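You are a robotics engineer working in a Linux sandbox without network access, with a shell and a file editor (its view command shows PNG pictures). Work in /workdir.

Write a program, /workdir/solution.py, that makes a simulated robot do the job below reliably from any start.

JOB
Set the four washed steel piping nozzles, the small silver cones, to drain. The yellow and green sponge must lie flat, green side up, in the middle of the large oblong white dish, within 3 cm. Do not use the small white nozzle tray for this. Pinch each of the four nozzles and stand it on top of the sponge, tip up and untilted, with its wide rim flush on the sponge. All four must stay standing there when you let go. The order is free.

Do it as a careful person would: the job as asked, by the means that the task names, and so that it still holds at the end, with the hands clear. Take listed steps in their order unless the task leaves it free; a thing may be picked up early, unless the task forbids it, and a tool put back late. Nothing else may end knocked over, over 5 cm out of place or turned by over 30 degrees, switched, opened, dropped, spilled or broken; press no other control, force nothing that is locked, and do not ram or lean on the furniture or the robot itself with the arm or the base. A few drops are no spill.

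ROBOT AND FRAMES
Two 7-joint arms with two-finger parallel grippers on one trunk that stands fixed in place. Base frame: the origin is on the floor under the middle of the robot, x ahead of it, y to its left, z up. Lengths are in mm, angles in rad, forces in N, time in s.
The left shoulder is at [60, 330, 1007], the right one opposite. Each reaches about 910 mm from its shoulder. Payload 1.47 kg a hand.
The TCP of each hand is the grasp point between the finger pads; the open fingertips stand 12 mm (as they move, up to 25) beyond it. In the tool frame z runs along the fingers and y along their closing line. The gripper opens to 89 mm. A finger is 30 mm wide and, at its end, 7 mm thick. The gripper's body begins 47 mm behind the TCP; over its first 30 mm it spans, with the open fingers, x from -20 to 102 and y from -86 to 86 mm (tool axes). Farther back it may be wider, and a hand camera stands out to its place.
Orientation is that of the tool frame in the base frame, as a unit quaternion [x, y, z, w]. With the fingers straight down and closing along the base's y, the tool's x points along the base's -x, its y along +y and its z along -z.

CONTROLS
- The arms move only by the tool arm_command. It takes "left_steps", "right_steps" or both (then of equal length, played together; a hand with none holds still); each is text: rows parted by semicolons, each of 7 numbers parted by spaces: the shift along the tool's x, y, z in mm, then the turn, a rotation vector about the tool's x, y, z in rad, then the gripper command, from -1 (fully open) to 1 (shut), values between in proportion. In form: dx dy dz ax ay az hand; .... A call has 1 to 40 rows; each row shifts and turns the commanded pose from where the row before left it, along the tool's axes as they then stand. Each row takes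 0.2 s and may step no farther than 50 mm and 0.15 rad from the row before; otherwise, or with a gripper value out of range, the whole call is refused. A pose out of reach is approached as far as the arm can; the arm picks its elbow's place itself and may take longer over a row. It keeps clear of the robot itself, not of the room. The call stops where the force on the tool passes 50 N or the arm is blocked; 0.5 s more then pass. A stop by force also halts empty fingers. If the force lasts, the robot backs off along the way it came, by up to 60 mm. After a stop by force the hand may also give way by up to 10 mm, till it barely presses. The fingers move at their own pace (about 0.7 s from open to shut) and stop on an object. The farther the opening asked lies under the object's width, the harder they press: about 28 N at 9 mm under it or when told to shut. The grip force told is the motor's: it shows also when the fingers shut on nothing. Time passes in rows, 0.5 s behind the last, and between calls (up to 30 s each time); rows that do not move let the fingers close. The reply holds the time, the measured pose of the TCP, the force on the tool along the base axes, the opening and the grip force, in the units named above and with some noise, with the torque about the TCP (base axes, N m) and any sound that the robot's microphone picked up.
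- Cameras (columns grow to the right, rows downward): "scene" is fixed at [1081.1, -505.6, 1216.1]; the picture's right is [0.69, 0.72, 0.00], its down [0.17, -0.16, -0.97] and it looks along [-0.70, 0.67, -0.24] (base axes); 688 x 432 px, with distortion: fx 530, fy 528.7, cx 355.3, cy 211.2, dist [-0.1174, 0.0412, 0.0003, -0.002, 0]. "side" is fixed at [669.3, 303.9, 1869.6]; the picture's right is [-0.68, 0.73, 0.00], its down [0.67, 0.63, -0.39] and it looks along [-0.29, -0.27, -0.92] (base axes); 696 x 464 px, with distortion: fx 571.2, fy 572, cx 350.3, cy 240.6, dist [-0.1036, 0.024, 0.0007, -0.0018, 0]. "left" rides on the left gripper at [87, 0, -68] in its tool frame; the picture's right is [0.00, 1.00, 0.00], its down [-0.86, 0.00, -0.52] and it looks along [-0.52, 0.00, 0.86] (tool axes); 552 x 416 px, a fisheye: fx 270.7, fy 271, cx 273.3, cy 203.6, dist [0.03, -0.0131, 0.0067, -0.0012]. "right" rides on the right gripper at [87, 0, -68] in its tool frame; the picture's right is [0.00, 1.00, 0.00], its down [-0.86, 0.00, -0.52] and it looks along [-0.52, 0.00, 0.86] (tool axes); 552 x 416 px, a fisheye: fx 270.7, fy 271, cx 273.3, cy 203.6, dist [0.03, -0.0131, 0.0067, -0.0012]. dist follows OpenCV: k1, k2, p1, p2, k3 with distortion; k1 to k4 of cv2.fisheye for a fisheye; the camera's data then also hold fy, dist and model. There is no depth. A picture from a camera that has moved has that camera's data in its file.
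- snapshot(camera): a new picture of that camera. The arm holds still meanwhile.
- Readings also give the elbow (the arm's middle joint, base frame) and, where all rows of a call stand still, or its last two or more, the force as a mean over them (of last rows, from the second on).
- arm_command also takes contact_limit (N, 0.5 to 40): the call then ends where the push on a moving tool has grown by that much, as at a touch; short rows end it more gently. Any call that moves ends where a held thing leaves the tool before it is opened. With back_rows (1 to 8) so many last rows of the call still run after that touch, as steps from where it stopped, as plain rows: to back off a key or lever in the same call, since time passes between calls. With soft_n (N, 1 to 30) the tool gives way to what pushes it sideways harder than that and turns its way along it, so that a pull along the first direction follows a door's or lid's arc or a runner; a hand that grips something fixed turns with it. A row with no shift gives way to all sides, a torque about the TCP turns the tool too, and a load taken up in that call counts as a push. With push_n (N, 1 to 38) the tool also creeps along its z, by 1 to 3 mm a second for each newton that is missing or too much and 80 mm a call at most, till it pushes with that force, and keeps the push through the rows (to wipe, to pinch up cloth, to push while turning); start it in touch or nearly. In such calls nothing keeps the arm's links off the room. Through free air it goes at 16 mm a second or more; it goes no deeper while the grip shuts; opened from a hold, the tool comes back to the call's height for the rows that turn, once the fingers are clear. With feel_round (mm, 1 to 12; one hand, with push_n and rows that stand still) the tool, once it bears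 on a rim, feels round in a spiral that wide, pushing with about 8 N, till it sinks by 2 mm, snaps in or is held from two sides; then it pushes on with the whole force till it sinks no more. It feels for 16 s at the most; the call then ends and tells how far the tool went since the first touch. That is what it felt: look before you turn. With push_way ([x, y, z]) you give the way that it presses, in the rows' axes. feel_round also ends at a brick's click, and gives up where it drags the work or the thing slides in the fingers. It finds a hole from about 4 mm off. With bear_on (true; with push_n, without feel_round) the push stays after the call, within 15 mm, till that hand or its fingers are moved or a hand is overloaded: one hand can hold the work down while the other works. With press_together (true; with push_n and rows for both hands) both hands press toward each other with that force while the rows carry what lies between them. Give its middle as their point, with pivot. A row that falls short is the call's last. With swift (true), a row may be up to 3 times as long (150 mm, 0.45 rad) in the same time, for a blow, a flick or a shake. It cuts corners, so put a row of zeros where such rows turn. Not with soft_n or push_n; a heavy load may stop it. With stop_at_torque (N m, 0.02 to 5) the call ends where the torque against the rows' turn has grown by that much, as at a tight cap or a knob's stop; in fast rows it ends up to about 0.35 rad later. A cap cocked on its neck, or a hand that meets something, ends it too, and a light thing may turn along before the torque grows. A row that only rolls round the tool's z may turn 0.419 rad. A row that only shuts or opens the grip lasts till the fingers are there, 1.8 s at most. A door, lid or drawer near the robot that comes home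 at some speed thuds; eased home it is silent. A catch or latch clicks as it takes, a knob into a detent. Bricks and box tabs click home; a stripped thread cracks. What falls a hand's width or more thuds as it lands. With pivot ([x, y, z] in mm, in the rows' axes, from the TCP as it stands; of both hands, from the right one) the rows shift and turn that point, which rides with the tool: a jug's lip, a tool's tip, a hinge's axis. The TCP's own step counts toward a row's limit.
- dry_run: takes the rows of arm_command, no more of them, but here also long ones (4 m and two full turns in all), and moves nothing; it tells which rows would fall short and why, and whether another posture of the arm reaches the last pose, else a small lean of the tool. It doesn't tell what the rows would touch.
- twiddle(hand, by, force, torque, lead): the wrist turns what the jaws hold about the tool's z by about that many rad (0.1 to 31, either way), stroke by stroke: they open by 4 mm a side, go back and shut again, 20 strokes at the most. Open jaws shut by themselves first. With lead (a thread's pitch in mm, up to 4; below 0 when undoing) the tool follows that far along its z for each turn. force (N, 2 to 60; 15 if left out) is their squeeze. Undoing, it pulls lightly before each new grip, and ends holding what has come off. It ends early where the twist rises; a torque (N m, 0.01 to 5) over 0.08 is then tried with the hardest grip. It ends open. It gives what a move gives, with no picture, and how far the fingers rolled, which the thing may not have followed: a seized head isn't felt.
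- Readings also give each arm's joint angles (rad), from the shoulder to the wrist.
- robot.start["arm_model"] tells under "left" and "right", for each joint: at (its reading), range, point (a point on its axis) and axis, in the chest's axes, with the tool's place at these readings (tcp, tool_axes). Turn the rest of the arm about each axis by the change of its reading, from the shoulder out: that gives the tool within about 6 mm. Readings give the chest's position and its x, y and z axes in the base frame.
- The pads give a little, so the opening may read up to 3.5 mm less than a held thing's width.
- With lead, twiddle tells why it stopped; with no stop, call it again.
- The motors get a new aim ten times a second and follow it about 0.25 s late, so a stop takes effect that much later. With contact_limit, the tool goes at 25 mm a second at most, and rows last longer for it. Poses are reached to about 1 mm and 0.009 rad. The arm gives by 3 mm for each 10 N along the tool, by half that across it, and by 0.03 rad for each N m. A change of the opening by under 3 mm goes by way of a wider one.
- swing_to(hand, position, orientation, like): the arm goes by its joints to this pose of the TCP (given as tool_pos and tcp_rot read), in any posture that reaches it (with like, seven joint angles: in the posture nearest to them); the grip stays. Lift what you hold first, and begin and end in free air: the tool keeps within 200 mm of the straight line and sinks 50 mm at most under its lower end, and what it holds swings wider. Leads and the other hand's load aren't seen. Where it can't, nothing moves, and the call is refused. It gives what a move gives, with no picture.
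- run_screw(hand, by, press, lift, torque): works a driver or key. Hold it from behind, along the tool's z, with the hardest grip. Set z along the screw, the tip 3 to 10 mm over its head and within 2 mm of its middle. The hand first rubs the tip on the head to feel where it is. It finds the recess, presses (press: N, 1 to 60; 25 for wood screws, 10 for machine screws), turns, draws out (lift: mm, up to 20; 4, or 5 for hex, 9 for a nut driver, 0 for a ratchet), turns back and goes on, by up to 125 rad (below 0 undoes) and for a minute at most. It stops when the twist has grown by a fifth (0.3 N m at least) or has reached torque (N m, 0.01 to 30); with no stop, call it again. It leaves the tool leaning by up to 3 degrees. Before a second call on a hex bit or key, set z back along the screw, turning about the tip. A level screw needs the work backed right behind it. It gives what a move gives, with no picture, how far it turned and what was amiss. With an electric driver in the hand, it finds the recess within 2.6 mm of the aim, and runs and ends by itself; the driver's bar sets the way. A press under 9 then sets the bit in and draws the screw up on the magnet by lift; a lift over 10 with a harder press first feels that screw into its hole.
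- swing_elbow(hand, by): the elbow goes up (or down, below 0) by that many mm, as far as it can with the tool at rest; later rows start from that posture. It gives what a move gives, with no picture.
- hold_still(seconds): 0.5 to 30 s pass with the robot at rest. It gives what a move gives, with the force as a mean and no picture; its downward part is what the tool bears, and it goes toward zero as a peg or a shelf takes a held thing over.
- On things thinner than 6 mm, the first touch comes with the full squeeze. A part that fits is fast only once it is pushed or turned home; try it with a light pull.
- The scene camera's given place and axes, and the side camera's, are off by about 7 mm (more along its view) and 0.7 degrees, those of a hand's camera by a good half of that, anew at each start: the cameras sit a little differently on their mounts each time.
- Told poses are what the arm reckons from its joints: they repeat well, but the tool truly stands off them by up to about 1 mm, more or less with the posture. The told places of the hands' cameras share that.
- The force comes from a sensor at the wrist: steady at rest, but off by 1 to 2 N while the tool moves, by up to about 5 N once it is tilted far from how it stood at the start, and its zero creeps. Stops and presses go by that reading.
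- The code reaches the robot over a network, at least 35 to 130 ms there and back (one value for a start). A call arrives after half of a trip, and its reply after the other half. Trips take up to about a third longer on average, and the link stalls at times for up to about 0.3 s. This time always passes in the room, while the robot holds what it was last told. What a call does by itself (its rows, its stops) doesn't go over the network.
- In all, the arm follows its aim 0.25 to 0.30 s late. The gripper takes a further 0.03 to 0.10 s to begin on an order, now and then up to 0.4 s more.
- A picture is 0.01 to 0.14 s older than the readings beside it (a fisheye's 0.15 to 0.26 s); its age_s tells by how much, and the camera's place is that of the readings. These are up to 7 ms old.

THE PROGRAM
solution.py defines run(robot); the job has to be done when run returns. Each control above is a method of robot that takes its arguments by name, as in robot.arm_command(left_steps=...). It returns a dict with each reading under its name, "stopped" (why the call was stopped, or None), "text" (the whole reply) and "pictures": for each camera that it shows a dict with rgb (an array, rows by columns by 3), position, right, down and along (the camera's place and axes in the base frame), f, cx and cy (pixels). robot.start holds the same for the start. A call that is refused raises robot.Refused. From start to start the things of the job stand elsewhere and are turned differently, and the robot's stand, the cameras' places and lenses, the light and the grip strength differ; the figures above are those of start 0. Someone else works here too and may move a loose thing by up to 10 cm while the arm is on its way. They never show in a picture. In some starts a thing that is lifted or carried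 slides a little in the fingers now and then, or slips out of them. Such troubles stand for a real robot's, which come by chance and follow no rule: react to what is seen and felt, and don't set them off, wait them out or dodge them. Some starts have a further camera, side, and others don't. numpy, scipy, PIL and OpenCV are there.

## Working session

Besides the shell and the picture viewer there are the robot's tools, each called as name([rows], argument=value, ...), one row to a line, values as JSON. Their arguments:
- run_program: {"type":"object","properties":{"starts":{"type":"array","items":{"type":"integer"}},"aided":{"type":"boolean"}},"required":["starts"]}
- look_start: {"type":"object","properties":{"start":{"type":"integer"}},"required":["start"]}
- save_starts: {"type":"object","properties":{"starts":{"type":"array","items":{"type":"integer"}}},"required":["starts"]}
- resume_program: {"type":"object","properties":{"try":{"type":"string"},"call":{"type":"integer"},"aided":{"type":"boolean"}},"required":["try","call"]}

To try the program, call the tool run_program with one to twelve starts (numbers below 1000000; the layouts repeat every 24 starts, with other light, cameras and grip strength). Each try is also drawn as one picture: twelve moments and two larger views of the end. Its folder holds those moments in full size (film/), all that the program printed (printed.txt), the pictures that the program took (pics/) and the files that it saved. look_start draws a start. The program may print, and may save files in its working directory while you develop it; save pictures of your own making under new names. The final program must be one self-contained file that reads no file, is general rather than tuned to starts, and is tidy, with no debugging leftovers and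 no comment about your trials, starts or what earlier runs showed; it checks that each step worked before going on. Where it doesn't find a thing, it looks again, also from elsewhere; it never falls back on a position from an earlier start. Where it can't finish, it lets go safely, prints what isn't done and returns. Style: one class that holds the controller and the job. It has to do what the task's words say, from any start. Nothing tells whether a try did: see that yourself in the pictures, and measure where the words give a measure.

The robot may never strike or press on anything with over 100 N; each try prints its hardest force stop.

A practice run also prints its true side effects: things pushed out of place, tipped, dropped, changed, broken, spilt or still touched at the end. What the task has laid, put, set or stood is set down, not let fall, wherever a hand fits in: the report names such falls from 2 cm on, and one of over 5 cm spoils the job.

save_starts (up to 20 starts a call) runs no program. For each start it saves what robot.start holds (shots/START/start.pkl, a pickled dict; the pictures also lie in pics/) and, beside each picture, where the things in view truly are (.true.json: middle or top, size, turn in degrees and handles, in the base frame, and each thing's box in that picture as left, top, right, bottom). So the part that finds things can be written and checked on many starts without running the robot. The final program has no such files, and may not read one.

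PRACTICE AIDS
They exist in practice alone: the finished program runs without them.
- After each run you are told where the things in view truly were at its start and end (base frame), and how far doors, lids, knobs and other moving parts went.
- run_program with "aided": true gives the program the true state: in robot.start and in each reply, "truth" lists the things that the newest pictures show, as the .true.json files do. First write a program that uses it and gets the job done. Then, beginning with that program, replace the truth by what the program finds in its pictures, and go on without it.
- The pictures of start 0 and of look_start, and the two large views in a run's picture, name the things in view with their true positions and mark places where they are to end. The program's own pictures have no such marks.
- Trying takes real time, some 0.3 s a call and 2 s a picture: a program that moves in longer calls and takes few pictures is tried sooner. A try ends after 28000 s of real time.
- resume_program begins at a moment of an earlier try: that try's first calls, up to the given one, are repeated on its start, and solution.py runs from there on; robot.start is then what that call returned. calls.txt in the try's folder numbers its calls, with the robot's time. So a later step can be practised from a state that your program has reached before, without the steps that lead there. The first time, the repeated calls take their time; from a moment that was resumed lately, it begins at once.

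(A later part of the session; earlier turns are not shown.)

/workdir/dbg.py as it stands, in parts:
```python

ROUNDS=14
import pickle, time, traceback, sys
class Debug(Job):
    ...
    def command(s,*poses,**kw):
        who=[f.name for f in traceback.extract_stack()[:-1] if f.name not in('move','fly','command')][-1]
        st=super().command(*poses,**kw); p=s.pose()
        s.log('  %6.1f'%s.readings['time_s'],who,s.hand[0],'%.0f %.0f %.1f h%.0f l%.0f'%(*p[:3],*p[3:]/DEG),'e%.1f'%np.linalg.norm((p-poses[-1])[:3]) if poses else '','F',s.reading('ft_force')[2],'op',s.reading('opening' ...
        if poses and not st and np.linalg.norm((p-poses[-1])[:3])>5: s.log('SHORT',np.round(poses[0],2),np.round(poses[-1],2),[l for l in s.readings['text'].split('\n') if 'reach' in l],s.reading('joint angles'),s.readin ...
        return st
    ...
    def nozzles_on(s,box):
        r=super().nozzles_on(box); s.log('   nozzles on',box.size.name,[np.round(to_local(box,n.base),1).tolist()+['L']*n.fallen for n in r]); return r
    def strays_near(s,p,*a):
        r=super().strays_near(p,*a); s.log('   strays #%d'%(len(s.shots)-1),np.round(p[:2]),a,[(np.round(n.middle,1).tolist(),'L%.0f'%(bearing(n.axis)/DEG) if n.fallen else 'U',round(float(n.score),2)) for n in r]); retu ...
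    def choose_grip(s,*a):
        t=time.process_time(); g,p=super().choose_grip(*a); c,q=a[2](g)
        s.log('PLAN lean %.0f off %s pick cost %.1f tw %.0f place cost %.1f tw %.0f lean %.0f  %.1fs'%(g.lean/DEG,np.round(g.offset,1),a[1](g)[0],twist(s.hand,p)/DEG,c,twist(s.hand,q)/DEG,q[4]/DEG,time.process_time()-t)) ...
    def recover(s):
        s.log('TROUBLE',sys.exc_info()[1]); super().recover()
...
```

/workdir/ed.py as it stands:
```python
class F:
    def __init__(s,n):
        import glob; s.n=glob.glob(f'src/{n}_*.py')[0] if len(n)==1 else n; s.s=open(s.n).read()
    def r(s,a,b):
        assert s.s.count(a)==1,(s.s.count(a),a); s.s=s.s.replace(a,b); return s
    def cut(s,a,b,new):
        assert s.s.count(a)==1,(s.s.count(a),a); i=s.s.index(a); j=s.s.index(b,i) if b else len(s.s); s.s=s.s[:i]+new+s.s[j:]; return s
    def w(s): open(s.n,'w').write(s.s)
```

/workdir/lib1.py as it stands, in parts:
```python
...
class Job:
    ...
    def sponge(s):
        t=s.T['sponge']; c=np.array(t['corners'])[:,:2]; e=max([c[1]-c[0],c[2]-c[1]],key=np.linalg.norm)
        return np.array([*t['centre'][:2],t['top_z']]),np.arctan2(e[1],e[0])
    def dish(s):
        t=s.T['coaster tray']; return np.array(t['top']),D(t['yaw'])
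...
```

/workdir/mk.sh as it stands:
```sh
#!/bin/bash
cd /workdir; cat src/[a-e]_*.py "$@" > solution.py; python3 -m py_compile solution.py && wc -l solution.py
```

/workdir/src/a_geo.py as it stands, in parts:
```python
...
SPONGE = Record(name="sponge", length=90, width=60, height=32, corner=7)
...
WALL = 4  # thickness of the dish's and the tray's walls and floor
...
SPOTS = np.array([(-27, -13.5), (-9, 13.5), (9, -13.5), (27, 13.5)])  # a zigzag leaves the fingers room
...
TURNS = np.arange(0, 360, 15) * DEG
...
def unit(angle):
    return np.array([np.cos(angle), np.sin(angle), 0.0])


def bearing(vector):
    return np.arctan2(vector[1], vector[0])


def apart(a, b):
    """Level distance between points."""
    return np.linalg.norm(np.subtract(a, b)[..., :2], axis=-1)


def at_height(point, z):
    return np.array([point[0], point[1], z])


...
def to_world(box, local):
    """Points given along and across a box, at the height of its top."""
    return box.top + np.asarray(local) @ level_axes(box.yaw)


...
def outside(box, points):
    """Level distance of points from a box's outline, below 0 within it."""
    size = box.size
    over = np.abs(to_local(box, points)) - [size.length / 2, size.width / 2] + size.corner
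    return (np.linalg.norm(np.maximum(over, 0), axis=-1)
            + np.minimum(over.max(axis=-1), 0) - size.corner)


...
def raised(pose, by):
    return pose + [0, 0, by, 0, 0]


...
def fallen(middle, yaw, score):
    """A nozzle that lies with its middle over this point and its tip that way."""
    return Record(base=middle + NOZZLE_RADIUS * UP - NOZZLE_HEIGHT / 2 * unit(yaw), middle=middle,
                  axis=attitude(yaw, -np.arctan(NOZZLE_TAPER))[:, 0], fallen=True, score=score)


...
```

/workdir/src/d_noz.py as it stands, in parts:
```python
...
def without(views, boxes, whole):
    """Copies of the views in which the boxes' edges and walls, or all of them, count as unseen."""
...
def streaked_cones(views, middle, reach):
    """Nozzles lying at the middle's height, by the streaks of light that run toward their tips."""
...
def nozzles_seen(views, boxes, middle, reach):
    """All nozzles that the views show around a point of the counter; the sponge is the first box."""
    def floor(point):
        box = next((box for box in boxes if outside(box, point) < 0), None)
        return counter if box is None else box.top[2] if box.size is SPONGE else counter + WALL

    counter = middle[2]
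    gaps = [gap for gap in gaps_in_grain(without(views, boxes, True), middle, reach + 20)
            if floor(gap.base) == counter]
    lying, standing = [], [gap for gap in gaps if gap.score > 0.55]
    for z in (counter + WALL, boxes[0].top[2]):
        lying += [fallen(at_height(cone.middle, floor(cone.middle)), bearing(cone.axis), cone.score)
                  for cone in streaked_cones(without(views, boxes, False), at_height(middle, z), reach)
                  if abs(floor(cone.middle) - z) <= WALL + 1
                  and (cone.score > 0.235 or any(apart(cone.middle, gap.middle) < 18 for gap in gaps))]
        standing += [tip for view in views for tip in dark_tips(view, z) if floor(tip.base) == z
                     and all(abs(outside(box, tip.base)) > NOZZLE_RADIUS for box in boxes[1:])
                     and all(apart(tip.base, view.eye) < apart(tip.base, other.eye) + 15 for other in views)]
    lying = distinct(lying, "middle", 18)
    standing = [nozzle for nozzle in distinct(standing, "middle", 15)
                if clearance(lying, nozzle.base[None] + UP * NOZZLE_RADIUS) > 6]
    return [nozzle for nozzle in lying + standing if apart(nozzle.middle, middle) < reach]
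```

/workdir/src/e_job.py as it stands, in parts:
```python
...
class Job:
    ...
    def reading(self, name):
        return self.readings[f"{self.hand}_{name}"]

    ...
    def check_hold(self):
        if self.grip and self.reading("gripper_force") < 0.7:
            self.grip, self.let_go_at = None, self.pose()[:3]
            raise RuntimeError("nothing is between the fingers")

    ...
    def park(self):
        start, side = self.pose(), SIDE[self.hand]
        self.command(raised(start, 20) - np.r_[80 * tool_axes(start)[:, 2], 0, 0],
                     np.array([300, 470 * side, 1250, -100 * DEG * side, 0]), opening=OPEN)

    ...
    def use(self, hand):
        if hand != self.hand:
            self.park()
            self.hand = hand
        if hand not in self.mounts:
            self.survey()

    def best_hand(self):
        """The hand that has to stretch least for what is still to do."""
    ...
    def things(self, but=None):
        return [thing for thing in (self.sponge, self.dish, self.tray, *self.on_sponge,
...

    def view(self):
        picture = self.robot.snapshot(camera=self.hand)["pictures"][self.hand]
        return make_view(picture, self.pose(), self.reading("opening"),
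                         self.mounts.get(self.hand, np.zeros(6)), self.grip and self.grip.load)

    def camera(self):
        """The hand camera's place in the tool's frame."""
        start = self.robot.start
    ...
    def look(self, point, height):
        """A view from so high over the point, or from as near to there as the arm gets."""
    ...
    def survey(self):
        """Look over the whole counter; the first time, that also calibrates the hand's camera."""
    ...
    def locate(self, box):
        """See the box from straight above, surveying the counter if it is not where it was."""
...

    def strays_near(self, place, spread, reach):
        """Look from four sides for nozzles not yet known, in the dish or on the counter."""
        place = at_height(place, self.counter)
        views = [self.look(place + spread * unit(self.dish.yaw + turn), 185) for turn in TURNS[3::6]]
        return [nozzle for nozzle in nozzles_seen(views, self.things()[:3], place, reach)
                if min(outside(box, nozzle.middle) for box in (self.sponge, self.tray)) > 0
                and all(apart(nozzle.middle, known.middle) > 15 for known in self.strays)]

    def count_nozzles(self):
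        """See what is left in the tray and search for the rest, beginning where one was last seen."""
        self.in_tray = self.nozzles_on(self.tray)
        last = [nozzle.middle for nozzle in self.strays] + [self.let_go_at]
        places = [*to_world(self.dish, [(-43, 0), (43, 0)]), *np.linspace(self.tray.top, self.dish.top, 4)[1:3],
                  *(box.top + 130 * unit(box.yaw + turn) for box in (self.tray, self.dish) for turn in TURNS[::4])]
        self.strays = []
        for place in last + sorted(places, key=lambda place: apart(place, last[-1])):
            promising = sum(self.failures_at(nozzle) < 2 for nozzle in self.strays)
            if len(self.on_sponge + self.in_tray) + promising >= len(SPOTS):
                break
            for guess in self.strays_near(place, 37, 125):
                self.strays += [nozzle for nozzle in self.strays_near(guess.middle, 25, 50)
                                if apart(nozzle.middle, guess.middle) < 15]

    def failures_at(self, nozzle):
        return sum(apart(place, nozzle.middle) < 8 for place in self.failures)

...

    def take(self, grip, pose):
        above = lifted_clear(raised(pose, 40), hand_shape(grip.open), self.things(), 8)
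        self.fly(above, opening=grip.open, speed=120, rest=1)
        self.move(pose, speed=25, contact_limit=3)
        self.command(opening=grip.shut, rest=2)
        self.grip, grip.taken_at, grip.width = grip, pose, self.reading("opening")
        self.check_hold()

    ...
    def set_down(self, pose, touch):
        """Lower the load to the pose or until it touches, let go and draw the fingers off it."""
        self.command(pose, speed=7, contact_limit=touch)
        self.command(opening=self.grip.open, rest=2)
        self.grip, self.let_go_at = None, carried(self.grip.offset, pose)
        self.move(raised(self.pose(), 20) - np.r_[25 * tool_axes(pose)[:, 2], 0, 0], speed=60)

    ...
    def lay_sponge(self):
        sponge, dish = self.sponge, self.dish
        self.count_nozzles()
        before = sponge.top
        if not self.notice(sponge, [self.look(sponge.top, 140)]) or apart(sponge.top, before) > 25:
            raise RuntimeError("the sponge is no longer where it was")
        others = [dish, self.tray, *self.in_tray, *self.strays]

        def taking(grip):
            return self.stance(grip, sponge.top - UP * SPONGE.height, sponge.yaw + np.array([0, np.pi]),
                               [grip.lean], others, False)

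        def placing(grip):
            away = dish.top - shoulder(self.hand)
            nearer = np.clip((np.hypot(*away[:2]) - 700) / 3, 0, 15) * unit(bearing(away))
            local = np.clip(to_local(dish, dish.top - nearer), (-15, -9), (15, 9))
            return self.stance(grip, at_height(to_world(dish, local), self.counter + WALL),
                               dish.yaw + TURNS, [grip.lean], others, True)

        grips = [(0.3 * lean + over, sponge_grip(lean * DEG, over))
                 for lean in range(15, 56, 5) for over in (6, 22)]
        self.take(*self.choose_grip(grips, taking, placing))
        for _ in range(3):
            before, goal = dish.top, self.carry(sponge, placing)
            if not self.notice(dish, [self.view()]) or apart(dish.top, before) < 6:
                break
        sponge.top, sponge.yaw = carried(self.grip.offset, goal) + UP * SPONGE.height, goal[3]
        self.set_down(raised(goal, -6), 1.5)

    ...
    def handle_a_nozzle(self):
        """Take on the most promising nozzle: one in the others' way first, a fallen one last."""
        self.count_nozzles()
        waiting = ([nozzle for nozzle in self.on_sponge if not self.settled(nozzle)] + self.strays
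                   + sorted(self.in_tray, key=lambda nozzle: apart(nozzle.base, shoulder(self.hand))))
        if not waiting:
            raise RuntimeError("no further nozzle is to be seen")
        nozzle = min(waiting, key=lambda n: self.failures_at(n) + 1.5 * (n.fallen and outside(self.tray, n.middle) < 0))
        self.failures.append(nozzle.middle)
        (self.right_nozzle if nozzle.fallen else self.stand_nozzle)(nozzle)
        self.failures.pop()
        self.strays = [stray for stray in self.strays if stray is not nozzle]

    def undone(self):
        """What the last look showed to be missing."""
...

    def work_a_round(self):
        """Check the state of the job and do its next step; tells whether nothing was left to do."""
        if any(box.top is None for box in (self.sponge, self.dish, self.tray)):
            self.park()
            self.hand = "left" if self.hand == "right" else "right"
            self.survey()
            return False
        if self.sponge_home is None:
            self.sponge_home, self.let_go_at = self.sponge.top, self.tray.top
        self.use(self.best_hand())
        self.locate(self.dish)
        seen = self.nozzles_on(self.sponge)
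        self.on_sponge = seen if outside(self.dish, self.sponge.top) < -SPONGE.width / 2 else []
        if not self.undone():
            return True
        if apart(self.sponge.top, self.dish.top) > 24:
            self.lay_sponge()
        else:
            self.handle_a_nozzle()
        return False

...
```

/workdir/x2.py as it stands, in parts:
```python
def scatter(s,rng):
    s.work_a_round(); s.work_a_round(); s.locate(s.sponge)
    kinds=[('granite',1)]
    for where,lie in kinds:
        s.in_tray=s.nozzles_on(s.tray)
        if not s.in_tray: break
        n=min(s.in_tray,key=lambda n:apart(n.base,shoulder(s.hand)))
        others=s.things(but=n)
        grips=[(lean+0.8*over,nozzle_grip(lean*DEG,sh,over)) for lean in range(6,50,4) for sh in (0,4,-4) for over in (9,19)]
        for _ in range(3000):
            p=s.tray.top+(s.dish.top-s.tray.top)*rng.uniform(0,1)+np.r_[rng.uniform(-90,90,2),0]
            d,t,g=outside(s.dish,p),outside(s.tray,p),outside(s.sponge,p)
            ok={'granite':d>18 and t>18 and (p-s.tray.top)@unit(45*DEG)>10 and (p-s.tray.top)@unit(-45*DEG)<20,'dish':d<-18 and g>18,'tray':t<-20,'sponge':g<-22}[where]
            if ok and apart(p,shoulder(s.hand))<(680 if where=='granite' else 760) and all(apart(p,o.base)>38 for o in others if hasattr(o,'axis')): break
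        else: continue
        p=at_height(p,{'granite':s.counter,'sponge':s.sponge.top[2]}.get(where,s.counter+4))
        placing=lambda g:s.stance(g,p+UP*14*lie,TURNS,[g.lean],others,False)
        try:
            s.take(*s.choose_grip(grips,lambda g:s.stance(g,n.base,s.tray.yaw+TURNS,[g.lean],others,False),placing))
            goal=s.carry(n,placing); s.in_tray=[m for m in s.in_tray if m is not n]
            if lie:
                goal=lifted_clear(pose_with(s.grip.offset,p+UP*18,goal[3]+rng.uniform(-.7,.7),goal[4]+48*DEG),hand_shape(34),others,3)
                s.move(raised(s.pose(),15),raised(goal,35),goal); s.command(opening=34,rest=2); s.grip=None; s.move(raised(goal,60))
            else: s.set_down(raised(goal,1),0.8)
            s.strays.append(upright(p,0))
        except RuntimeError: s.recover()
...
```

run_program(starts=[7,9], aided=true)

```text
start 7: the program ran to its end; ended at 265 s after 149 calls; force stops 0; side effects: none; picture: runs/020_start7/film.png
truly, at the start (base frame, mm): sponge middle [464.0, 130.0, 926.0]; coaster tray top [644.0, 200.0, 914.0], turned 40.0 degrees; star nozzle middle [608.0, -134.0, 931.0], turned 135.0 degrees; round nozzle middle [587.0, -113.0, 931.0], turned 135.0 degrees; leaf nozzle middle [566.0, -92.0, 931.0], turned 135.0 degrees; fluted nozzle middle [544.0, -71.0, 931.0], turned 135.0 degrees; nozzle tray middle [576.0, -103.0, 920.0], turned 135.0 degrees; white dish middle [644.0, 200.0, 920.0], turned 40.0 degrees
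truly, at the end (base frame, mm): sponge middle [642.0, 199.0, 930.0]; coaster tray top [644.0, 200.0, 914.0], turned 40.0 degrees; star nozzle middle [608.0, -135.0, 931.0], turned 135.0 degrees; round nozzle middle [646.0, 181.0, 963.0], turned -110.0 degrees; leaf nozzle middle [637.0, 212.0, 963.0], turned 174.0 degrees; fluted nozzle middle [673.0, 200.0, 963.0], turned -137.0 degrees
truly, parts that move: top kitchen unit drawer slides from 0 (shut) to 475 (open) mm: 0 at the start, 0 to 0 on the way, 0 at the end; second kitchen unit drawer slides from 0 (shut) to 475 (open) mm: 0 at the start, 0 to 0 on the way, 0 at the end; third kitchen unit drawer slides from 0 (shut) to 475 (open) mm: 0 at the start, 0 to 0 on the way, 0 at the end
Not done: 2 of the nozzles do not stand on the sponge.

start 9: the program ran to its end; ended at 428 s after 269 calls; force stops 0; side effects: none; picture: runs/020_start9/film.png
truly, at the start (base frame, mm): sponge middle [317.0, 5.0, 926.0]; coaster tray top [498.0, 119.0, 914.0], turned -35.0 degrees; star nozzle middle [524.0, -219.0, 931.0], turned 135.0 degrees; round nozzle middle [503.0, -197.0, 931.0], turned 135.0 degrees; leaf nozzle middle [482.0, -176.0, 931.0], turned 135.0 degrees; fluted nozzle middle [460.0, -155.0, 931.0], turned 135.0 degrees; white dish middle [498.0, 119.0, 920.0], turned -35.0 degrees; nozzle tray middle [492.0, -187.0, 920.0], turned 135.0 degrees; top kitchen unit drawer middle [577.0, 26.0, 788.0], slid to 0.0 (shut 0.0, open 475.0); tumbler middle [752.0, 45.0, 956.0], turned 135.0 degrees
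truly, at the end (base frame, mm): sponge middle [499.0, 119.0, 930.0]; coaster tray top [498.0, 119.0, 914.0], turned -35.0 degrees; star nozzle middle [524.0, -218.0, 931.0], turned 135.0 degrees; round nozzle middle [502.0, -197.0, 931.0], turned 135.0 degrees; leaf nozzle middle [481.0, -176.0, 931.0], turned 135.0 degrees; fluted nozzle middle [427.0, -6.0, 927.0], turned 35.0 degrees
truly, parts that move: top kitchen unit drawer slides from 0 (shut) to 475 (open) mm: 0 at the start, 0 to 0 on the way, 0 at the end; second kitchen unit drawer slides from 0 (shut) to 475 (open) mm: 0 at the start, 0 to 0 on the way, 0 at the end
Looking again, as nothing is between the fingers.
Not done: 4 of the nozzles do not stand on the sponge.
```

```bash
cd /workdir; for d in runs/020*; do sed -n '/SCATT/,$p' $d/log.txt | grep -v " look \|notice\|nozzles on\|untwist" | cut -c1-190 | head -32; done
```

```text
SCATTERED [('st', [608.0, -134.0, 931.0], 0), ('ro', [587.0, -113.0, 931.0], 0), ('le', [566.0, -92.0, 931.0], 0), ('fl', [646.0, 70.0, 927.0], 0)]
   strays #24 [644. 198.] (37, 125) [([621.2, 260.2, 913.6], 'L-156', 0.04)]
   strays #28 [621. 260.] (25, 50) []
   strays #32 [612. 171.] (37, 125) [([650.3, 57.9, 909.6], 'U', 0.72), ([523.5, 87.1, 909.6], 'U', 0.68)]
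   strays #36 [650.  58.] (25, 50) [([646.3, 69.6, 909.6], 'U', 0.89)]
   strays #40 [524.  87.] (25, 50) []
PLAN lean 6 off [-0.7  0.  31.5] pick cost 0.2 tw -6 place cost 0.2 tw 7 lean 6  0.1s
   172.8 take l 644 71 981.3 h-30 l6 e0.3 F -0.1 op 27.5 0.0 J0.0,0.6,0.5 
   175.2 take l 644 72 941.2 h-30 l6 e0.7 F 0.0 op 27.5 0.0 J0.0,0.6,0.5 
   176.9 take l 644 72 941.1 h-30 l6  F 0.3 op 19.0 27.6 J0.0,0.6,0.5 
   181.5 carry l 670 201 993.8 h-5 l6 e0.8 F 0.0 op 19.0 28.2 J-0.1,0.5,0.4  ('fluted n', [673, 201, 980], 0)
   184.6 set_down l 671 201 978.0 h-5 l6 e0.6 F 0.2 op 19.0 28.0 J-0.1,0.5,0.4  ('fluted n', [674, 201, 964], 1)
   185.8 set_down l 670 201 977.8 h-5 l6  F 0.3 op 27.9 0.2 J-0.1,0.5,0.4  ('fluted n', [673, 200, 963], 0)
   187.3 set_down l 668 201 1022.6 h-5 l6 e0.1 F 0.2 op 27.9 0.1 J-0.1,0.5,0.4 
PLAN lean 6 off [-0.7  0.  31.5] pick cost 0.2 tw -5 place cost 0.2 tw 7 lean 6  0.1s
   205.9 take l 563 -92 985.2 h-45 l6 e0.6 F 0.1 op 27.5 0.0 J0.3,0.7,0.6 
   208.3 take l 564 -91 945.7 h-45 l6 e0.8 F 0.4 op 27.5 0.2 J0.3,0.7,0.6 
   210.1 take l 565 -92 946.1 h-45 l6  F -0.1 op 17.7 17.5 J0.3,0.7,0.6 
   217.4 carry l 636 213 993.4 h-5 l6 e0.6 F -0.3 op 17.7 16.9 J-0.2,0.3,0.5  ('leaf noz', [636, 213, 978], 1)
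   220.3 set_down l 637 212 978.0 h-5 l6 e0.7 F 0.1 op 17.7 16.8 J-0.2,0.3,0.5  ('leaf noz', [637, 213, 963], 0)
   221.5 set_down l 636 213 977.9 h-5 l6  F 0.0 op 27.5 0.1 J-0.2,0.3,0.5 
   222.9 set_down l 633 212 1023.3 h-5 l6 e1.3 F -0.3 op 27.5 0.1 J-0.2,0.3,0.5 
PLAN lean 6 off [ 3.3  0.  31.9] pick cost 0.2 tw -5 place cost 4.3 tw 85 lean 6  0.4s
   241.9 take l 582 -109 984.9 h-45 l6 e0.6 F -0.1 op 27.2 0.1 J0.4,0.8,0.6 
   244.1 take l 582 -109 944.1 h-45 l6 e1.0 F -0.1 op 27.2 0.0 J0.3,0.8,0.6 
   245.9 take l 582 -109 944.8 h-45 l6  F -0.2 op 17.3 16.1 J0.3,0.8,0.6 
   253.4 carry l 644 175 993.4 h70 l6 e0.5 F -0.1 op 17.3 16.3 J0.1,0.5,0.2  ('round no', [646, 180, 980], 0)
   256.3 set_down l 644 175 977.7 h70 l6 e0.5 F 0.2 op 17.3 16.6 J0.1,0.5,0.2  ('round no', [646, 181, 964], 1)
   257.5 set_down l 644 175 977.8 h70 l6  F -0.1 op 27.2 0.0 J0.1,0.5,0.2 
   258.9 set_down l 643 173 1023.0 h70 l6 e0.7 F -0.1 op 27.5 0.1 J0.1,0.5,0.2 
   264.7 park l 301 470 1250.9 h-100 l0 e1.4 F -0.2 op 88.7 0.1 J-0.1,-0.5,-0.3 
SCATTERED [('st', [524.0, -218.0, 931.0], 0), ('ro', [502.0, -197.0, 931.0], 0), ('le', [481.0, -176.0, 931.0], 0), ('fl', [418.0, -107.0, 918.0], 99)]
   strays #24 [498. 120.] (37, 125) [([563.8, 150.7, 913.8], 'L-18', 0.08), ([533.8, 171.0, 913.8], 'L132', 0.01)]
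   strays #28 [564. 151.] (25, 50) []
   strays #32 [534. 171.] (25, 50) []
   strays #36 [462. 144.] (37, 125) [([563.5, 151.6, 913.8], 'L-18', 0.06)]
   strays #40 [564. 152.] (25, 50) []
   strays #44 [533.  95.] (37, 125) [([561.0, 151.7, 913.8], 'L-18', 0.03), ([531.7, 173.5, 913.8], 'L-18', 0.01)]
   strays #48 [561. 152.] (25, 50) []
   strays #52 [532. 173.] (25, 50) []
   strays #56 [495.  18.] (37, 125) []
   strays #60 [508. 249.] (37, 125) []
   strays #64 [615. 176.] (37, 125) []
   strays #68 [390. 193.] (37, 125) []
   strays #72 [605.  46.] (37, 125) []
   strays #76 [380.  63.] (37, 125) []
   strays #80 [488. -10.] (37, 125) [([420.3, -102.8, 909.8], 'L132', 0.25), ([388.3, -50.1, 909.8], 'U', 0.61)]
   strays #84 [ 420. -103.] (25, 50) [([418.3, -104.8, 909.8], 'L144', 0.37)]
   strays #88 [388. -50.] (25, 50) []
PLAN lean 0 off [ 0.  0. 27.] pick cost 0.5 tw 14 place cost 2.7 tw 65 lean 0  0.1s
   293.2 take l 432 -114 976.8 h-36 l-0 e0.7 F 0.0 op 30.8 0.2 J0.7,0.4,0.2 
   295.6 take l 433 -115 936.9 h-36 l-0 e0.7 F 0.0 op 30.8 0.0 J0.7,0.4,0.2 
   297.3 take l 432 -115 937.1 h-36 l-0  F 0.2 op 21.6 27.4 J0.7,0.4,0.2 
   299.4 carry l 433 -95 973.9 h-25 l0 e89.6 F 0.0 op 14.3 0.0 J0.7,0.3,0.2 stopped in row 7 (left hand): the held t ('fluted n', [428, -87, 918], 99)
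TROUBLE nothing is between the fingers
   300.6 recover l 434 -95 974.5 h-24 l0  F 0.1 op 27.5 0.0 J0.7,0.3,0.2 
   302.2 recover l 434 -95 1024.7 h-25 l0 e0.1 F 0.0 op 27.5 0.1 J0.7,0.3,0.2 
   strays #97 [ 418. -105.] (37, 125) [([426.8, -85.8, 909.8], 'L108', 0.3)]
   strays #101 [427. -86.] (25, 50) [([427.0, -85.6, 909.8], 'L102', 0.32)]
PLAN lean 0 off [ 0.  0. 27.] pick cost 1.0 tw -29 place cost 2.7 tw 65 lean 0  0.1s
   339.8 take l 430 -102 977.1 h-78 l-0 e1.0 F 0.1 op 30.8 0.1 J0.7,0.3,0.2 
   342.1 take l 431 -102 936.7 h-78 l-0 e0.3 F 0.2 op 30.8 0.0 J0.7,0.4,0.2 
   343.9 take l 431 -102 936.8 h-78 l-0  F 0.1 op 21.6 26.9 J0.7,0.4,0.2 
```

```bash
cd /workdir && sed -n '/343.9 take/,$p' runs/020_start9/log.txt | grep -v " look \|notice\|nozzles on\|untwist" | cut -c1-190 | head -32; ls runs/020_start9/film
```

```text
   343.9 take l 431 -102 936.8 h-78 l-0  F 0.1 op 21.6 26.9 J0.7,0.4,0.2 
   349.8 carry l 441 -6 971.8 h24 l0 e1.1 F -0.3 op 21.6 27.5 J0.6,0.1,0.1  ('fluted n', [426, -13, 952], 103)
   352.2 right_nozzle l 441 -6 971.7 h23 l-0 e0.2 F -0.2 op 21.6 27.5 J0.6,0.1,0.1 
   357.9 set_down l 441 -6 938.5 h24 l0 e2.3 F 0.3 op 21.6 27.6 J0.6,0.2,0.1 stopped in row 26 (left hand): the force ('fluted n', [427, -13, 919], 103)
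   359.1 set_down l 441 -6 938.5 h24 l0  F 0.1 op 30.5 0.0 J0.6,0.2,0.1  ('fluted n', [427, -13, 918], 99)
   360.5 set_down l 441 -5 983.3 h24 l0 e1.0 F -0.1 op 30.5 0.0 J0.6,0.1,0.1 
   strays #110 [442.  -6.] (37, 125) [([426.0, -9.4, 909.8], 'L-150', 0.47)]
   strays #114 [426.  -9.] (25, 50) [([427.0, -10.6, 909.8], 'L-156', 0.51)]
PLAN lean -9 off [-10.1   0.   31. ] pick cost 4.0 tw -113 place cost 51.2 tw 43 lean 73  0.3s
   402.7 take l 429 -10 979.0 h-156 l-9 e0.5 F 0.0 op 30.8 0.1 J0.9,0.1,-0.1 
   405.1 take l 429 -10 939.1 h-156 l-9 e0.6 F 0.2 op 30.8 0.1 J0.9,0.1,-0.1 
   407.0 take l 429 -10 939.3 h-156 l-9  F 0.2 op 21.6 27.0 J0.9,0.1,-0.1 
   415.3 carry l 449 -5 977.2 h0 l3 e0.8 F 0.0 op 20.8 24.9 J1.0,0.1,-0.3  ('fluted n', [458, -3, 959], 92)
   419.0 right_nozzle l 414 -6 963.8 h0 l73 e0.7 F -1.5 op 20.8 24.7 J1.0,-0.1,0.1  ('fluted n', [435, -3, 965], 24)
   421.1 set_down l 415 -6 956.7 h0 l73 e23.8 F -1.3 op 20.8 24.8 J1.0,-0.0,0.1 stopped in row 8 (left hand): the force  ('fluted n', [435, -3, 958], 24)
   422.3 set_down l 415 -6 956.7 h0 l73  F -1.3 op 30.5 0.0 J1.0,-0.0,0.1  ('fluted n', [427, -6, 927], 0)
   423.7 set_down l 391 -6 983.6 h0 l73 e0.4 F -1.3 op 30.5 0.0 J1.1,-0.1,0.1 
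   428.3 park l 300 470 1248.2 h-100 l1 e1.9 F -0.4 op 88.3 0.1 J1.7,-1.2,-0.4 
00_0s.png
01_28s.png
02_52s.png
03_77s.png
04_96s.png
05_130s.png
06_156s.png
07_196s.png
08_230s.png
09_293s.png
10_350s.png
11_428s.png
```

```bash
cd /workdir && python3 - <<'E'
from ed import F
d=F('d')
d.cut("        lying += [fallen(at_height","        standing += [tip for view",'''        for cone in streaked_cones(without(views, boxes, False), at_height(middle, z), reach):
            under = floor(cone.middle)
            in_gap = under == counter and any(apart(cone.middle, gap.middle) < 18 for gap in gaps)
            if abs(under - z) <= WALL + 1 and (cone.score > 0.235 or in_gap):
                lying.append(fallen(at_height(cone.middle, under), bearing(cone.axis), cone.score))
''').w()
e=F('e')
e.r('''        self.command(pose, speed=7, contact_limit=touch)
''','''        if not self.command(raised(pose, 4), speed=12, contact_limit=3):
            self.command(pose, speed=7, contact_limit=touch)
''')
e.r("def strays_near(self, place, spread, reach):","def strays_near(self, place, height, reach):")
e.r("self.look(place + spread * unit(self.dish.yaw + turn), 185)","self.look(place + (15 + reach / 5) * unit(self.dish.yaw + turn), height)")
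e.cut("        self.in_tray = self.nozzles_on(self.tray)\n        last","    def failures_at",'''        before, self.in_tray = self.in_tray, self.nozzles_on(self.tray)
        gone = [old for old in before if all(apart(old.middle, new.middle) > 10 for new in self.in_tray)]
        last = [nozzle.middle for nozzle in gone + self.strays] + [self.let_go_at]
        places = [*to_world(self.dish, [(-43, 0), (43, 0)]), *np.linspace(self.tray.top, self.dish.top, 4)[1:3],
                  *(box.top + 130 * unit(box.yaw + turn) for box in (self.tray, self.dish) for turn in TURNS[::4]),
                  self.sponge_home]
        self.strays = []
        for place in last + sorted(places, key=lambda place: apart(place, last[0])):
            promising = sum(self.failures_at(nozzle) < 2 for nozzle in self.strays)
            if len(self.on_sponge + self.in_tray) + promising >= len(SPOTS):
                break
            for guess in self.strays_near(place, 225, 125):
                self.strays += [nozzle for nozzle in self.strays_near(guess.middle, 185, 50)
                                if apart(nozzle.middle, guess.middle) < 20]

''')
e.r('''    def take(self, grip, pose):
''','''    def take(self, thing, grip, pose):
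''')
e.r('''self.reading("opening")
        self.check_hold()
''','''self.reading("opening")
        self.check_hold()
        for nozzles in (self.on_sponge, self.in_tray, self.strays):
            nozzles[:] = [nozzle for nozzle in nozzles if nozzle is not thing]
''')
e.s=e.s.replace("self.take(*self.choose_grip(grips, taking, placing))\n        for _","self.take(sponge, *self.choose_grip(grips, taking, placing))\n        for _")
e.s=e.s.replace("self.take(*self.choose_grip(","self.take(nozzle, *self.choose_grip(")
e.r("        self.strays = [stray for stray in self.strays if stray is not nozzle]\n","")
e.cut("    def work_a_round(","        self.park()\n        print",'''    def inspect(self):
        """Find the things if need be, choose the hand, and see how far the job has got."""
        if any(box.top is None for box in self.things()[:3]):
            self.park()
            self.hand = "left" if self.hand == "right" else "right"
            self.survey()
            for box in self.things()[:3]:
                if box.top is None:
                    raise RuntimeError(f"the {box.size.name} is not to be seen")
            self.sponge_home, self.let_go_at = self.sponge.top, self.tray.top
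        self.use(self.best_hand())
        self.locate(self.dish)
        seen = self.nozzles_on(self.sponge)
        self.on_sponge = seen if outside(self.dish, self.sponge.top) < -SPONGE.width / 2 else []

    def run(self):
        for rounds_left in range(ROUNDS, -1, -1):
            try:
                self.inspect()
                if not self.undone() or not rounds_left:
                    break
                if apart(self.sponge.top, self.dish.top) > 24:
                    self.lay_sponge()
                else:
                    self.handle_a_nozzle()
            except (RuntimeError, self.robot.Refused) as trouble:
                print(f"Looking again, as {trouble}.")
                self.recover()
''')
e.w()
F('x2.py').r("s.work_a_round(); s.work_a_round();","s.inspect(); s.lay_sponge();").r("s.take(*","s.take(n,*").w()
F('dbg.py').r('ROUNDS=14','ROUNDS=10').w()
E
./mk.sh dbg.py
```

```text
1160 solution.py
```

run_program(starts=[2,3,6,10,11,20,21,16], aided=true)

```text
start 2: the program ran to its end; ended at 2781 s after 1830 calls; force stops 0; side effects: none; picture: runs/021_start2/film.png
truly, at the start (base frame, mm): sponge middle [505.0, -132.0, 926.0]; coaster tray top [574.0, 181.0, 914.0], turned -147.0 degrees; star nozzle middle [713.0, -100.0, 931.0], turned 135.0 degrees; round nozzle middle [692.0, -79.0, 931.0], turned 135.0 degrees; leaf nozzle middle [670.0, -58.0, 931.0], turned 135.0 degrees; fluted nozzle middle [649.0, -37.0, 931.0], turned 135.0 degrees; white dish middle [574.0, 181.0, 920.0], turned -147.0 degrees; nozzle tray middle [681.0, -69.0, 920.0], turned 135.0 degrees; top kitchen unit drawer middle [647.0, 26.0, 788.0], slid to 0.0 (shut 0.0, open 475.0)
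truly, at the end (base frame, mm): sponge middle [570.0, 173.0, 930.0]; coaster tray top [574.0, 181.0, 914.0], turned -147.0 degrees; star nozzle middle [714.0, -104.0, 931.0], turned 135.0 degrees; round nozzle middle [556.0, 176.0, 963.0], turned 122.0 degrees; leaf nozzle middle [586.0, 173.0, 963.0], turned -117.0 degrees; fluted nozzle middle [578.0, 200.0, 963.0], turned 47.0 degrees
truly, parts that move: top kitchen unit drawer slides from 0 (shut) to 475 (open) mm: 0 at the start, 0 to 0 on the way, 0 at the end; second kitchen unit drawer slides from 0 (shut) to 475 (open) mm: 0 at the start, 0 to 0 on the way, 0 at the end
Looking again, as no further nozzle is to be seen.
Looking again, as no further nozzle is to be seen.
Looking again, as no further nozzle is to be seen.
Looking again, as no further nozzle is to be seen.
Looking again, as no further nozzle is to be seen.
Looking again, as no further nozzle is to be seen.
Not done: 1 of the nozzles do not stand on the sponge.

start 3: the program ran to its end; ended at 701 s after 470 calls; force stops 0; side effects: nozzle fluted tipped; picture: runs/021_start3/film.png
truly, at the start (base frame, mm): sponge middle [530.0, -71.0, 926.0]; coaster tray top [653.0, 116.0, 914.0], turned 68.0 degrees; star nozzle middle [561.0, -252.0, 931.0], turned 135.0 degrees; round nozzle middle [540.0, -231.0, 931.0], turned 135.0 degrees; leaf nozzle middle [519.0, -209.0, 931.0], turned 135.0 degrees; fluted nozzle middle [498.0, -188.0, 931.0], turned 135.0 degrees; white dish middle [653.0, 116.0, 920.0], turned 68.0 degrees; tumbler middle [790.0, 12.0, 956.0], turned 135.0 degrees; nozzle tray middle [530.0, -220.0, 920.0], turned 135.0 degrees; top kitchen unit drawer middle [612.0, -10.0, 788.0], slid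 to 0.0 (shut 0.0, open 475.0)
truly, at the end (base frame, mm): sponge middle [654.0, 101.0, 930.0]; coaster tray top [653.0, 116.0, 914.0], turned 68.0 degrees; star nozzle middle [561.0, -252.0, 931.0], turned 135.0 degrees; round nozzle middle [543.0, -224.0, 931.0], turned 132.0 degrees; leaf nozzle middle [661.0, 134.0, 963.0], turned -154.0 degrees; fluted nozzle middle [628.0, 152.0, 922.0], turned -11.0 degrees
truly, parts that move: top kitchen unit drawer slides from 0 (shut) to 475 (open) mm: 0 at the start, 0 to 0 on the way, 0 at the end; second kitchen unit drawer slides from 0 (shut) to 475 (open) mm: 0 at the start, 0 to 0 on the way, 0 at the end
Looking again, as the hand has no room or reach for a grip.
Looking again, as nothing is between the fingers.
Looking again, as nothing is between the fingers.
Looking again, as the nozzle is no longer where it was.
Looking again, as the hand has no room or reach for a grip.
Looking again, as the hand has no room or reach for a grip.
Not done: 3 of the nozzles do not stand on the sponge.

start 6: the program ran to its end; ended at 220 s after 122 calls; force stops 0; side effects: none; picture: runs/021_start6/film.png
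truly, at the start (base frame, mm): sponge middle [554.0, -54.0, 926.0]; coaster tray top [787.0, 193.0, 914.0], turned -128.0 degrees; star nozzle middle [689.0, -180.0, 931.0], turned 135.0 degrees; round nozzle middle [668.0, -158.0, 931.0], turned 135.0 degrees; leaf nozzle middle [646.0, -137.0, 931.0], turned 135.0 degrees; fluted nozzle middle [625.0, -116.0, 931.0], turned 135.0 degrees; nozzle tray middle [657.0, -148.0, 920.0], turned 135.0 degrees
truly, at the end (base frame, mm): sponge middle [776.0, 195.0, 930.0]; coaster tray top [787.0, 193.0, 914.0], turned -128.0 degrees; star nozzle middle [745.0, 200.0, 963.0], turned 173.0 degrees; round nozzle middle [780.0, 181.0, 963.0], turned -150.0 degrees; leaf nozzle middle [776.0, 211.0, 963.0], turned 171.0 degrees; fluted nozzle middle [802.0, 189.0, 963.0], turned 179.0 degrees
truly, parts that move: top kitchen unit drawer slides from 0 (shut) to 475 (open) mm: 0 at the start, 0 to 0 on the way, 0 at the end; second kitchen unit drawer slides from 0 (shut) to 475 (open) mm: 0 at the start, 0 to 0 on the way, 0 at the end
The four nozzles drain on the sponge.

start 10: the program ran to its end; ended at 385 s after 228 calls; force stops 0; side effects: nozzle star tipped; picture: runs/021_start10/film.png
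truly, at the start (base frame, mm): sponge middle [525.0, -86.0, 926.0]; coaster tray top [601.0, 92.0, 914.0], turned -84.0 degrees; star nozzle middle [665.0, -227.0, 931.0], turned 135.0 degrees; round nozzle middle [644.0, -206.0, 931.0], turned 135.0 degrees; leaf nozzle middle [623.0, -185.0, 931.0], turned 135.0 degrees; fluted nozzle middle [602.0, -163.0, 931.0], turned 135.0 degrees; white dish middle [601.0, 92.0, 920.0], turned -84.0 degrees; nozzle tray middle [634.0, -195.0, 920.0], turned 135.0 degrees
truly, at the end (base frame, mm): sponge middle [604.0, 91.0, 930.0]; coaster tray top [602.0, 91.0, 914.0], turned -83.0 degrees; star nozzle middle [609.0, -110.0, 921.0], turned -165.0 degrees; round nozzle middle [589.0, 96.0, 963.0], turned 175.0 degrees; leaf nozzle middle [618.0, 85.0, 963.0], turned -127.0 degrees; fluted nozzle middle [618.0, 118.0, 963.0], turned 110.0 degrees
truly, parts that move: top kitchen unit drawer slides from 0 (shut) to 475 (open) mm: 0 at the start, 0 to 0 on the way, 0 at the end
Looking again, as the load cannot be brought to its place.
Looking again, as nothing is between the fingers.
Looking again, as nothing is between the fingers.
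Looking again, as the hand has no room or reach for a grip.
Looking again, as the hand has no room or reach for a grip.
Looking again, as the hand has no room or reach for a grip.
Not done: 1 of the nozzles do not stand on the sponge.

start 11: the program ran to its end; ended at 214 s after 122 calls; force stops 0; side effects: none; picture: runs/021_start11/film.png
truly, at the start (base frame, mm): sponge middle [408.0, 128.0, 926.0]; coaster tray top [695.0, -101.0, 916.0], turned -61.0 degrees; star nozzle middle [544.0, -198.0, 931.0], turned 135.0 degrees; round nozzle middle [523.0, -177.0, 931.0], turned 135.0 degrees; leaf nozzle middle [502.0, -156.0, 931.0], turned 135.0 degrees; fluted nozzle middle [481.0, -134.0, 931.0], turned 135.0 degrees; nozzle tray middle [513.0, -166.0, 920.0], turned 135.0 degrees
truly, at the end (base frame, mm): sponge middle [682.0, -93.0, 932.0]; coaster tray top [695.0, -101.0, 916.0], turned -61.0 degrees; star nozzle middle [651.0, -91.0, 964.0], turned 164.0 degrees; round nozzle middle [681.0, -78.0, 964.0], turned 134.0 degrees; leaf nozzle middle [682.0, -110.0, 965.0], turned 163.0 degrees; fluted nozzle middle [712.0, -98.0, 965.0], turned 150.0 degrees
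truly, parts that move: top kitchen unit drawer slides from 0 (shut) to 475 (open) mm: 0 at the start, 0 to 0 on the way, 0 at the end; second kitchen unit drawer slides from 0 (shut) to 475 (open) mm: 0 at the start, 0 to 0 on the way, 0 at the end
The four nozzles drain on the sponge.

start 20: the program ran to its end; ended at 213 s after 122 calls; force stops 0; side effects: none; picture: runs/021_start20/film.png
truly, at the start (base frame, mm): sponge middle [458.0, 28.0, 926.0]; coaster tray top [808.0, 6.0, 916.0], turned -59.0 degrees; star nozzle middle [663.0, -79.0, 931.0], turned 135.0 degrees; round nozzle middle [642.0, -58.0, 931.0], turned 135.0 degrees; leaf nozzle middle [621.0, -37.0, 931.0], turned 135.0 degrees; fluted nozzle middle [600.0, -16.0, 931.0], turned 135.0 degrees; nozzle tray middle [631.0, -47.0, 920.0], turned 135.0 degrees
truly, at the end (base frame, mm): sponge middle [795.0, 13.0, 932.0]; coaster tray top [808.0, 6.0, 916.0], turned -59.0 degrees; star nozzle middle [764.0, 14.0, 964.0], turned 166.0 degrees; round nozzle middle [795.0, 28.0, 964.0], turned 121.0 degrees; leaf nozzle middle [797.0, -3.0, 965.0], turned 137.0 degrees; fluted nozzle middle [826.0, 12.0, 965.0], turned 151.0 degrees
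truly, parts that move: top kitchen unit drawer slides from 0 (shut) to 475 (open) mm: 0 at the start, 0 to 0 on the way, 0 at the end; tap spout turns from 0 (shut) to 60 (open) degrees: 0 at the start, 0 to 0 on the way, 0 at the end; second kitchen unit drawer slides from 0 (shut) to 475 (open) mm: 0 at the start, 0 to 0 on the way, 0 at the end; tap lever turns from 0 (shut) to 40 (open) degrees: -0 at the start, -0 to -0 on the way, -0 at the end
The four nozzles drain on the sponge.

start 21: the program ran to its end; ended at 243 s after 135 calls; force stops 0; side effects: none; picture: runs/021_start21/film.png
truly, at the start (base frame, mm): sponge middle [529.0, 143.0, 926.0]; coaster tray top [733.0, -72.0, 914.0], turned 138.0 degrees; star nozzle middle [641.0, -173.0, 931.0], turned 135.0 degrees; round nozzle middle [619.0, -151.0, 931.0], turned 135.0 degrees; leaf nozzle middle [598.0, -130.0, 931.0], turned 135.0 degrees; fluted nozzle middle [577.0, -109.0, 931.0], turned 135.0 degrees; nozzle tray middle [609.0, -141.0, 920.0], turned 135.0 degrees
truly, at the end (base frame, mm): sponge middle [726.0, -74.0, 930.0]; coaster tray top [733.0, -72.0, 914.0], turned 138.0 degrees; star nozzle middle [717.0, -102.0, 963.0], turned -118.0 degrees; round nozzle middle [709.0, -71.0, 963.0], turned -178.0 degrees; leaf nozzle middle [741.0, -74.0, 963.0], turned -133.0 degrees; fluted nozzle middle [732.0, -45.0, 963.0], turned 18.0 degrees
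truly, parts that move: top kitchen unit drawer slides from 0 (shut) to 475 (open) mm: 0 at the start, 0 to 0 on the way, 0 at the end; second kitchen unit drawer slides from 0 (shut) to 475 (open) mm: 0 at the start, 0 to 0 on the way, 0 at the end
The four nozzles drain on the sponge.

start 16: the program ran to its end; ended at 298 s after 171 calls; force stops 0; side effects: none; picture: runs/021_start16/film.png
truly, at the start (base frame, mm): sponge middle [566.0, 223.0, 926.0]; coaster tray top [456.0, 21.0, 914.0], turned 85.0 degrees; star nozzle middle [669.0, -160.0, 931.0], turned 135.0 degrees; round nozzle middle [648.0, -139.0, 931.0], turned 135.0 degrees; leaf nozzle middle [626.0, -117.0, 931.0], turned 135.0 degrees; fluted nozzle middle [605.0, -96.0, 931.0], turned 135.0 degrees; white dish middle [456.0, 21.0, 920.0], turned 85.0 degrees; nozzle tray middle [637.0, -128.0, 920.0], turned 135.0 degrees
truly, at the end (base frame, mm): sponge middle [566.0, 223.0, 926.0]; coaster tray top [456.0, 21.0, 914.0], turned 85.0 degrees; star nozzle middle [669.0, -160.0, 931.0], turned 135.0 degrees; round nozzle middle [648.0, -139.0, 931.0], turned 135.0 degrees; leaf nozzle middle [626.0, -117.0, 931.0], turned 135.0 degrees; fluted nozzle middle [605.0, -96.0, 931.0], turned 135.0 degrees
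truly, parts that move: top kitchen unit drawer slides from 0 (shut) to 475 (open) mm: 0 at the start, 0 to 0 on the way, 0 at the end
Looking again, as the hand has no room or reach for a grip.
Looking again, as the hand has no room or reach for a grip.
Looking again, as the hand has no room or reach for a grip.
Looking again, as the hand has no room or reach for a grip.
Looking again, as the hand has no room or reach for a grip.
Looking again, as the hand has no room or reach for a grip.
Looking again, as the hand has no room or reach for a grip.
Looking again, as the hand has no room or reach for a grip.
Looking again, as the hand has no room or reach for a grip.
Looking again, as the hand has no room or reach for a grip.
Not done: the sponge does not lie in the middle of the dish, and no nozzle drains there.
```

```bash
cd /workdir; echo == 2; grep "nozzles on noz" runs/021_start2/log.txt | uniq | head -8; grep -n "star" runs/021_start2/log.txt | cut -c1-200 | head -3;  grep -B3 "nozzles on noz" runs/021_start2/log.txt | head -4| cut -c1-120; echo == 3; grep "PLAN\|TROUBLE\|('\|strays.*(\[" runs/021_start3/log.txt | sed 's/ cost / /g; s/stopped in row/stop/; s/(right hand)//' | cut -c1-220 | head -40
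```

```text
== 2
   nozzles on nozzle tray [[-14.9, -0.1], [14.6, 0.2], [-44.7, 0.2]]
   nozzles on nozzle tray [[-15.0, -0.1], [14.8, 0.3], [-44.9, -0.0]]
   nozzles on nozzle tray [[-15.2, -0.3], [14.7, 0.3]]
   nozzles on nozzle tray [[14.6, 0.4]]
   nozzles on nozzle tray []
505:  1161.8 take r 688 -80 945.4 h15 l6 e0.7 F -1.2 op 27.6 0.0 J0.5,0.7,-0.2  ('star noz', [715, -104, 931], 0)
    65.2 look r 664 -104 985.0 h20 l30 e1.2 F 0.1 op 88.7 0.1 J0.9,0.3,-0.6 
    66.8 look r 624 -67 986.4 h25 l30 e0.6 F -0.2 op 88.7 0.1 J1.0,0.2,-0.6 
   notice #14 nozzle tray (array([680.4, -69.4, 930. ]), np.float64(-45.0)) 0.0s
   nozzles on nozzle tray [[-14.9, -0.1], [14.6, 0.2], [-44.7, 0.2]]
== 3
PLAN lean 15 off [-5.8  0.  29.5] pick 1.6 tw -46 place 2.2 tw 2 lean 15  0.0s
    80.5 carry r 640 106 973.8 h39 l15 e2.3 F 0.0 op 53.5 5.1 J0.7,0.7,-0.2  ('sponge', [642, 107, 956], None)
    84.2 set_down r 640 106 946.5 h39 l15 e4.6 F 1.7 op 54.0 5.8 J0.7,0.8,-0.2 stop 14 : the forc ('sponge', [641, 107, 930], None)
PLAN lean 6 off [-5.1  0.  35.1] pick 5.5 tw -63 place 7.2 tw 1 lean 18  0.4s
   117.7 carry r 648 130 995.5 h39 l18 e1.6 F 0.3 op 16.8 14.1 J0.6,0.8,0.2  ('fluted n', [650, 130, 976], 12)
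   119.2 set_down r 648 130 986.0 h39 l18 e0.2 F 0.4 op 16.8 15.0 J0.6,0.8,0.2  ('fluted n', [650, 131, 966], 12)
   120.7 set_down r 648 130 983.1 h39 l18 e1.3 F 0.4 op 16.8 14.4 J0.6,0.8,0.2 stop 3 : the force ('sponge', [640, 88, 930], None) ('fluted n', [650, 131, 963], 13)
   121.9 set_down r 648 130 982.9 h39 l18  F 0.2 op 26.0 0.0 J0.6,0.8,0.2  ('sponge', [640, 85, 930], None) ('fluted n', [654, 139, 959], 18)
   123.3 set_down r 642 125 1026.2 h39 l18 e0.6 F -0.3 op 26.0 0.0 J0.6,0.8,0.2  ('fluted n', [630, 150, 922], 99)
   strays #50 [571. 217.] (225, 125) [([623.9, 149.4, 914.0], 'L84', 0.35)]
   strays #54 [624. 149.] (185, 50) [([621.9, 151.9, 914.0], 'L78', 0.33)]
PLAN lean 45 off [-18.2   0.   26.1] pick 1.4 tw -8 place 17.1 tw 17 lean 45  0.1s
   217.3 carry r 638 103 980.7 h54 l45 e0.8 F 0.0 op 53.5 4.1 J0.0,0.6,0.7  ('sponge', [643, 109, 962], None)
   220.7 set_down r 638 101 955.7 h54 l45 e12.4 F 2.3 op 53.5 5.0 J0.0,0.6,0.7 stop 14 : the forc ('sponge', [644, 108, 939], None)
   221.9 set_down r 637 102 954.7 h54 l45  F 0.2 op 79.5 0.0 J0.0,0.6,0.7  ('sponge', [647, 107, 940], None)
   strays #67 [622. 152.] (225, 125) [([619.9, 152.2, 914.0], 'L78', 0.25)]
   strays #71 [620. 152.] (185, 50) [([619.4, 150.9, 914.0], 'L78', 0.33), ([637.2, 157.8, 914.0], 'U', -6.64)]
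TROUBLE the hand has no room or reach for a grip
   strays #84 [637. 158.] (225, 125) [([621.0, 152.8, 914.0], 'L78', 0.24)]
   strays #88 [621. 153.] (185, 50) [([619.7, 153.8, 914.0], 'L78', 0.35), ([637.2, 157.7, 914.0], 'U', -7.97)]
PLAN lean 30 off [-10.2   0.   49.5] pick 26.1 tw -56 place 0.0 tw 1 lean 30  0.4s
   315.7 take r 621 162 962.4 h-15 l30 e0.6 F 0.6 op 18.0 0.1 J0.8,0.9,0.2  ('sponge', [654, 103, 937], None)
TROUBLE nothing is between the fingers
   318.1 recover r 621 162 962.4 h-15 l30  F 0.6 op 28.5 0.1 J0.8,0.9,0.2  ('sponge', [655, 103, 930], None)
   strays #98 [620. 154.] (225, 125) [([629.0, 153.3, 914.0], 'L90', 0.25)]
   strays #102 [629. 153.] (185, 50) [([622.5, 152.8, 914.0], 'L78', 0.32)]
PLAN lean 6 off [-1.1  0.  35.5] pick 1.6 tw -45 place 7.2 tw 0 lean 18  0.3s
   364.2 take r 516 -209 949.1 h-30 l6  F 0.8 op 16.8 16.6 J-0.4,-0.0,0.7  ('leaf noz', [518, -211, 931], 0)
   371.8 carry r 652 124 998.1 h38 l18 e2.2 F 0.7 op 16.0 14.3 J0.3,0.9,0.8  ('leaf noz', [657, 129, 979], 12)
   373.7 set_down r 651 126 985.2 h38 l18 e0.4 F 1.1 op 16.0 14.2 J0.3,0.9,0.8  ('leaf noz', [657, 130, 966], 12)
   375.1 set_down r 652 126 982.7 h38 l18 e1.8 F 1.1 op 16.0 14.5 J0.3,0.9,0.8 stop 3 : the force ('sponge', [654, 101, 930], None) ('leaf noz', [657, 130, 964], 12)
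   376.3 set_down r 652 126 982.6 h38 l18  F 0.8 op 26.5 0.0 J0.3,0.9,0.8  ('leaf noz', [661, 134, 963], 0)
   strays #113 [622. 153.] (225, 125) [([629.5, 152.3, 914.0], 'L90', 0.25)]
   strays #117 [629. 152.] (185, 50) [([622.2, 153.3, 914.0], 'L78', 0.29)]
PLAN lean 6 off [-1.1  0.  35.5] pick 1.5 tw -42 place 8.4 tw 34 lean 18  0.4s
   422.9 carry r 563 -184 981.4 h-19 l7 e294.2 F 0.8 op 10.5 0.0 J-0.9,0.3,1.3 stop 8 : the held  ('round no', [543, -224, 931], 0)
TROUBLE nothing is between the fingers
   strays #143 [571. 217.] (225, 125) [([632.4, 151.7, 914.0], 'L96', 0.26)]
   strays #147 [632. 152.] (185, 50) [([622.9, 152.7, 914.0], 'L78', 0.28)]
TROUBLE the nozzle is no longer where it was
```

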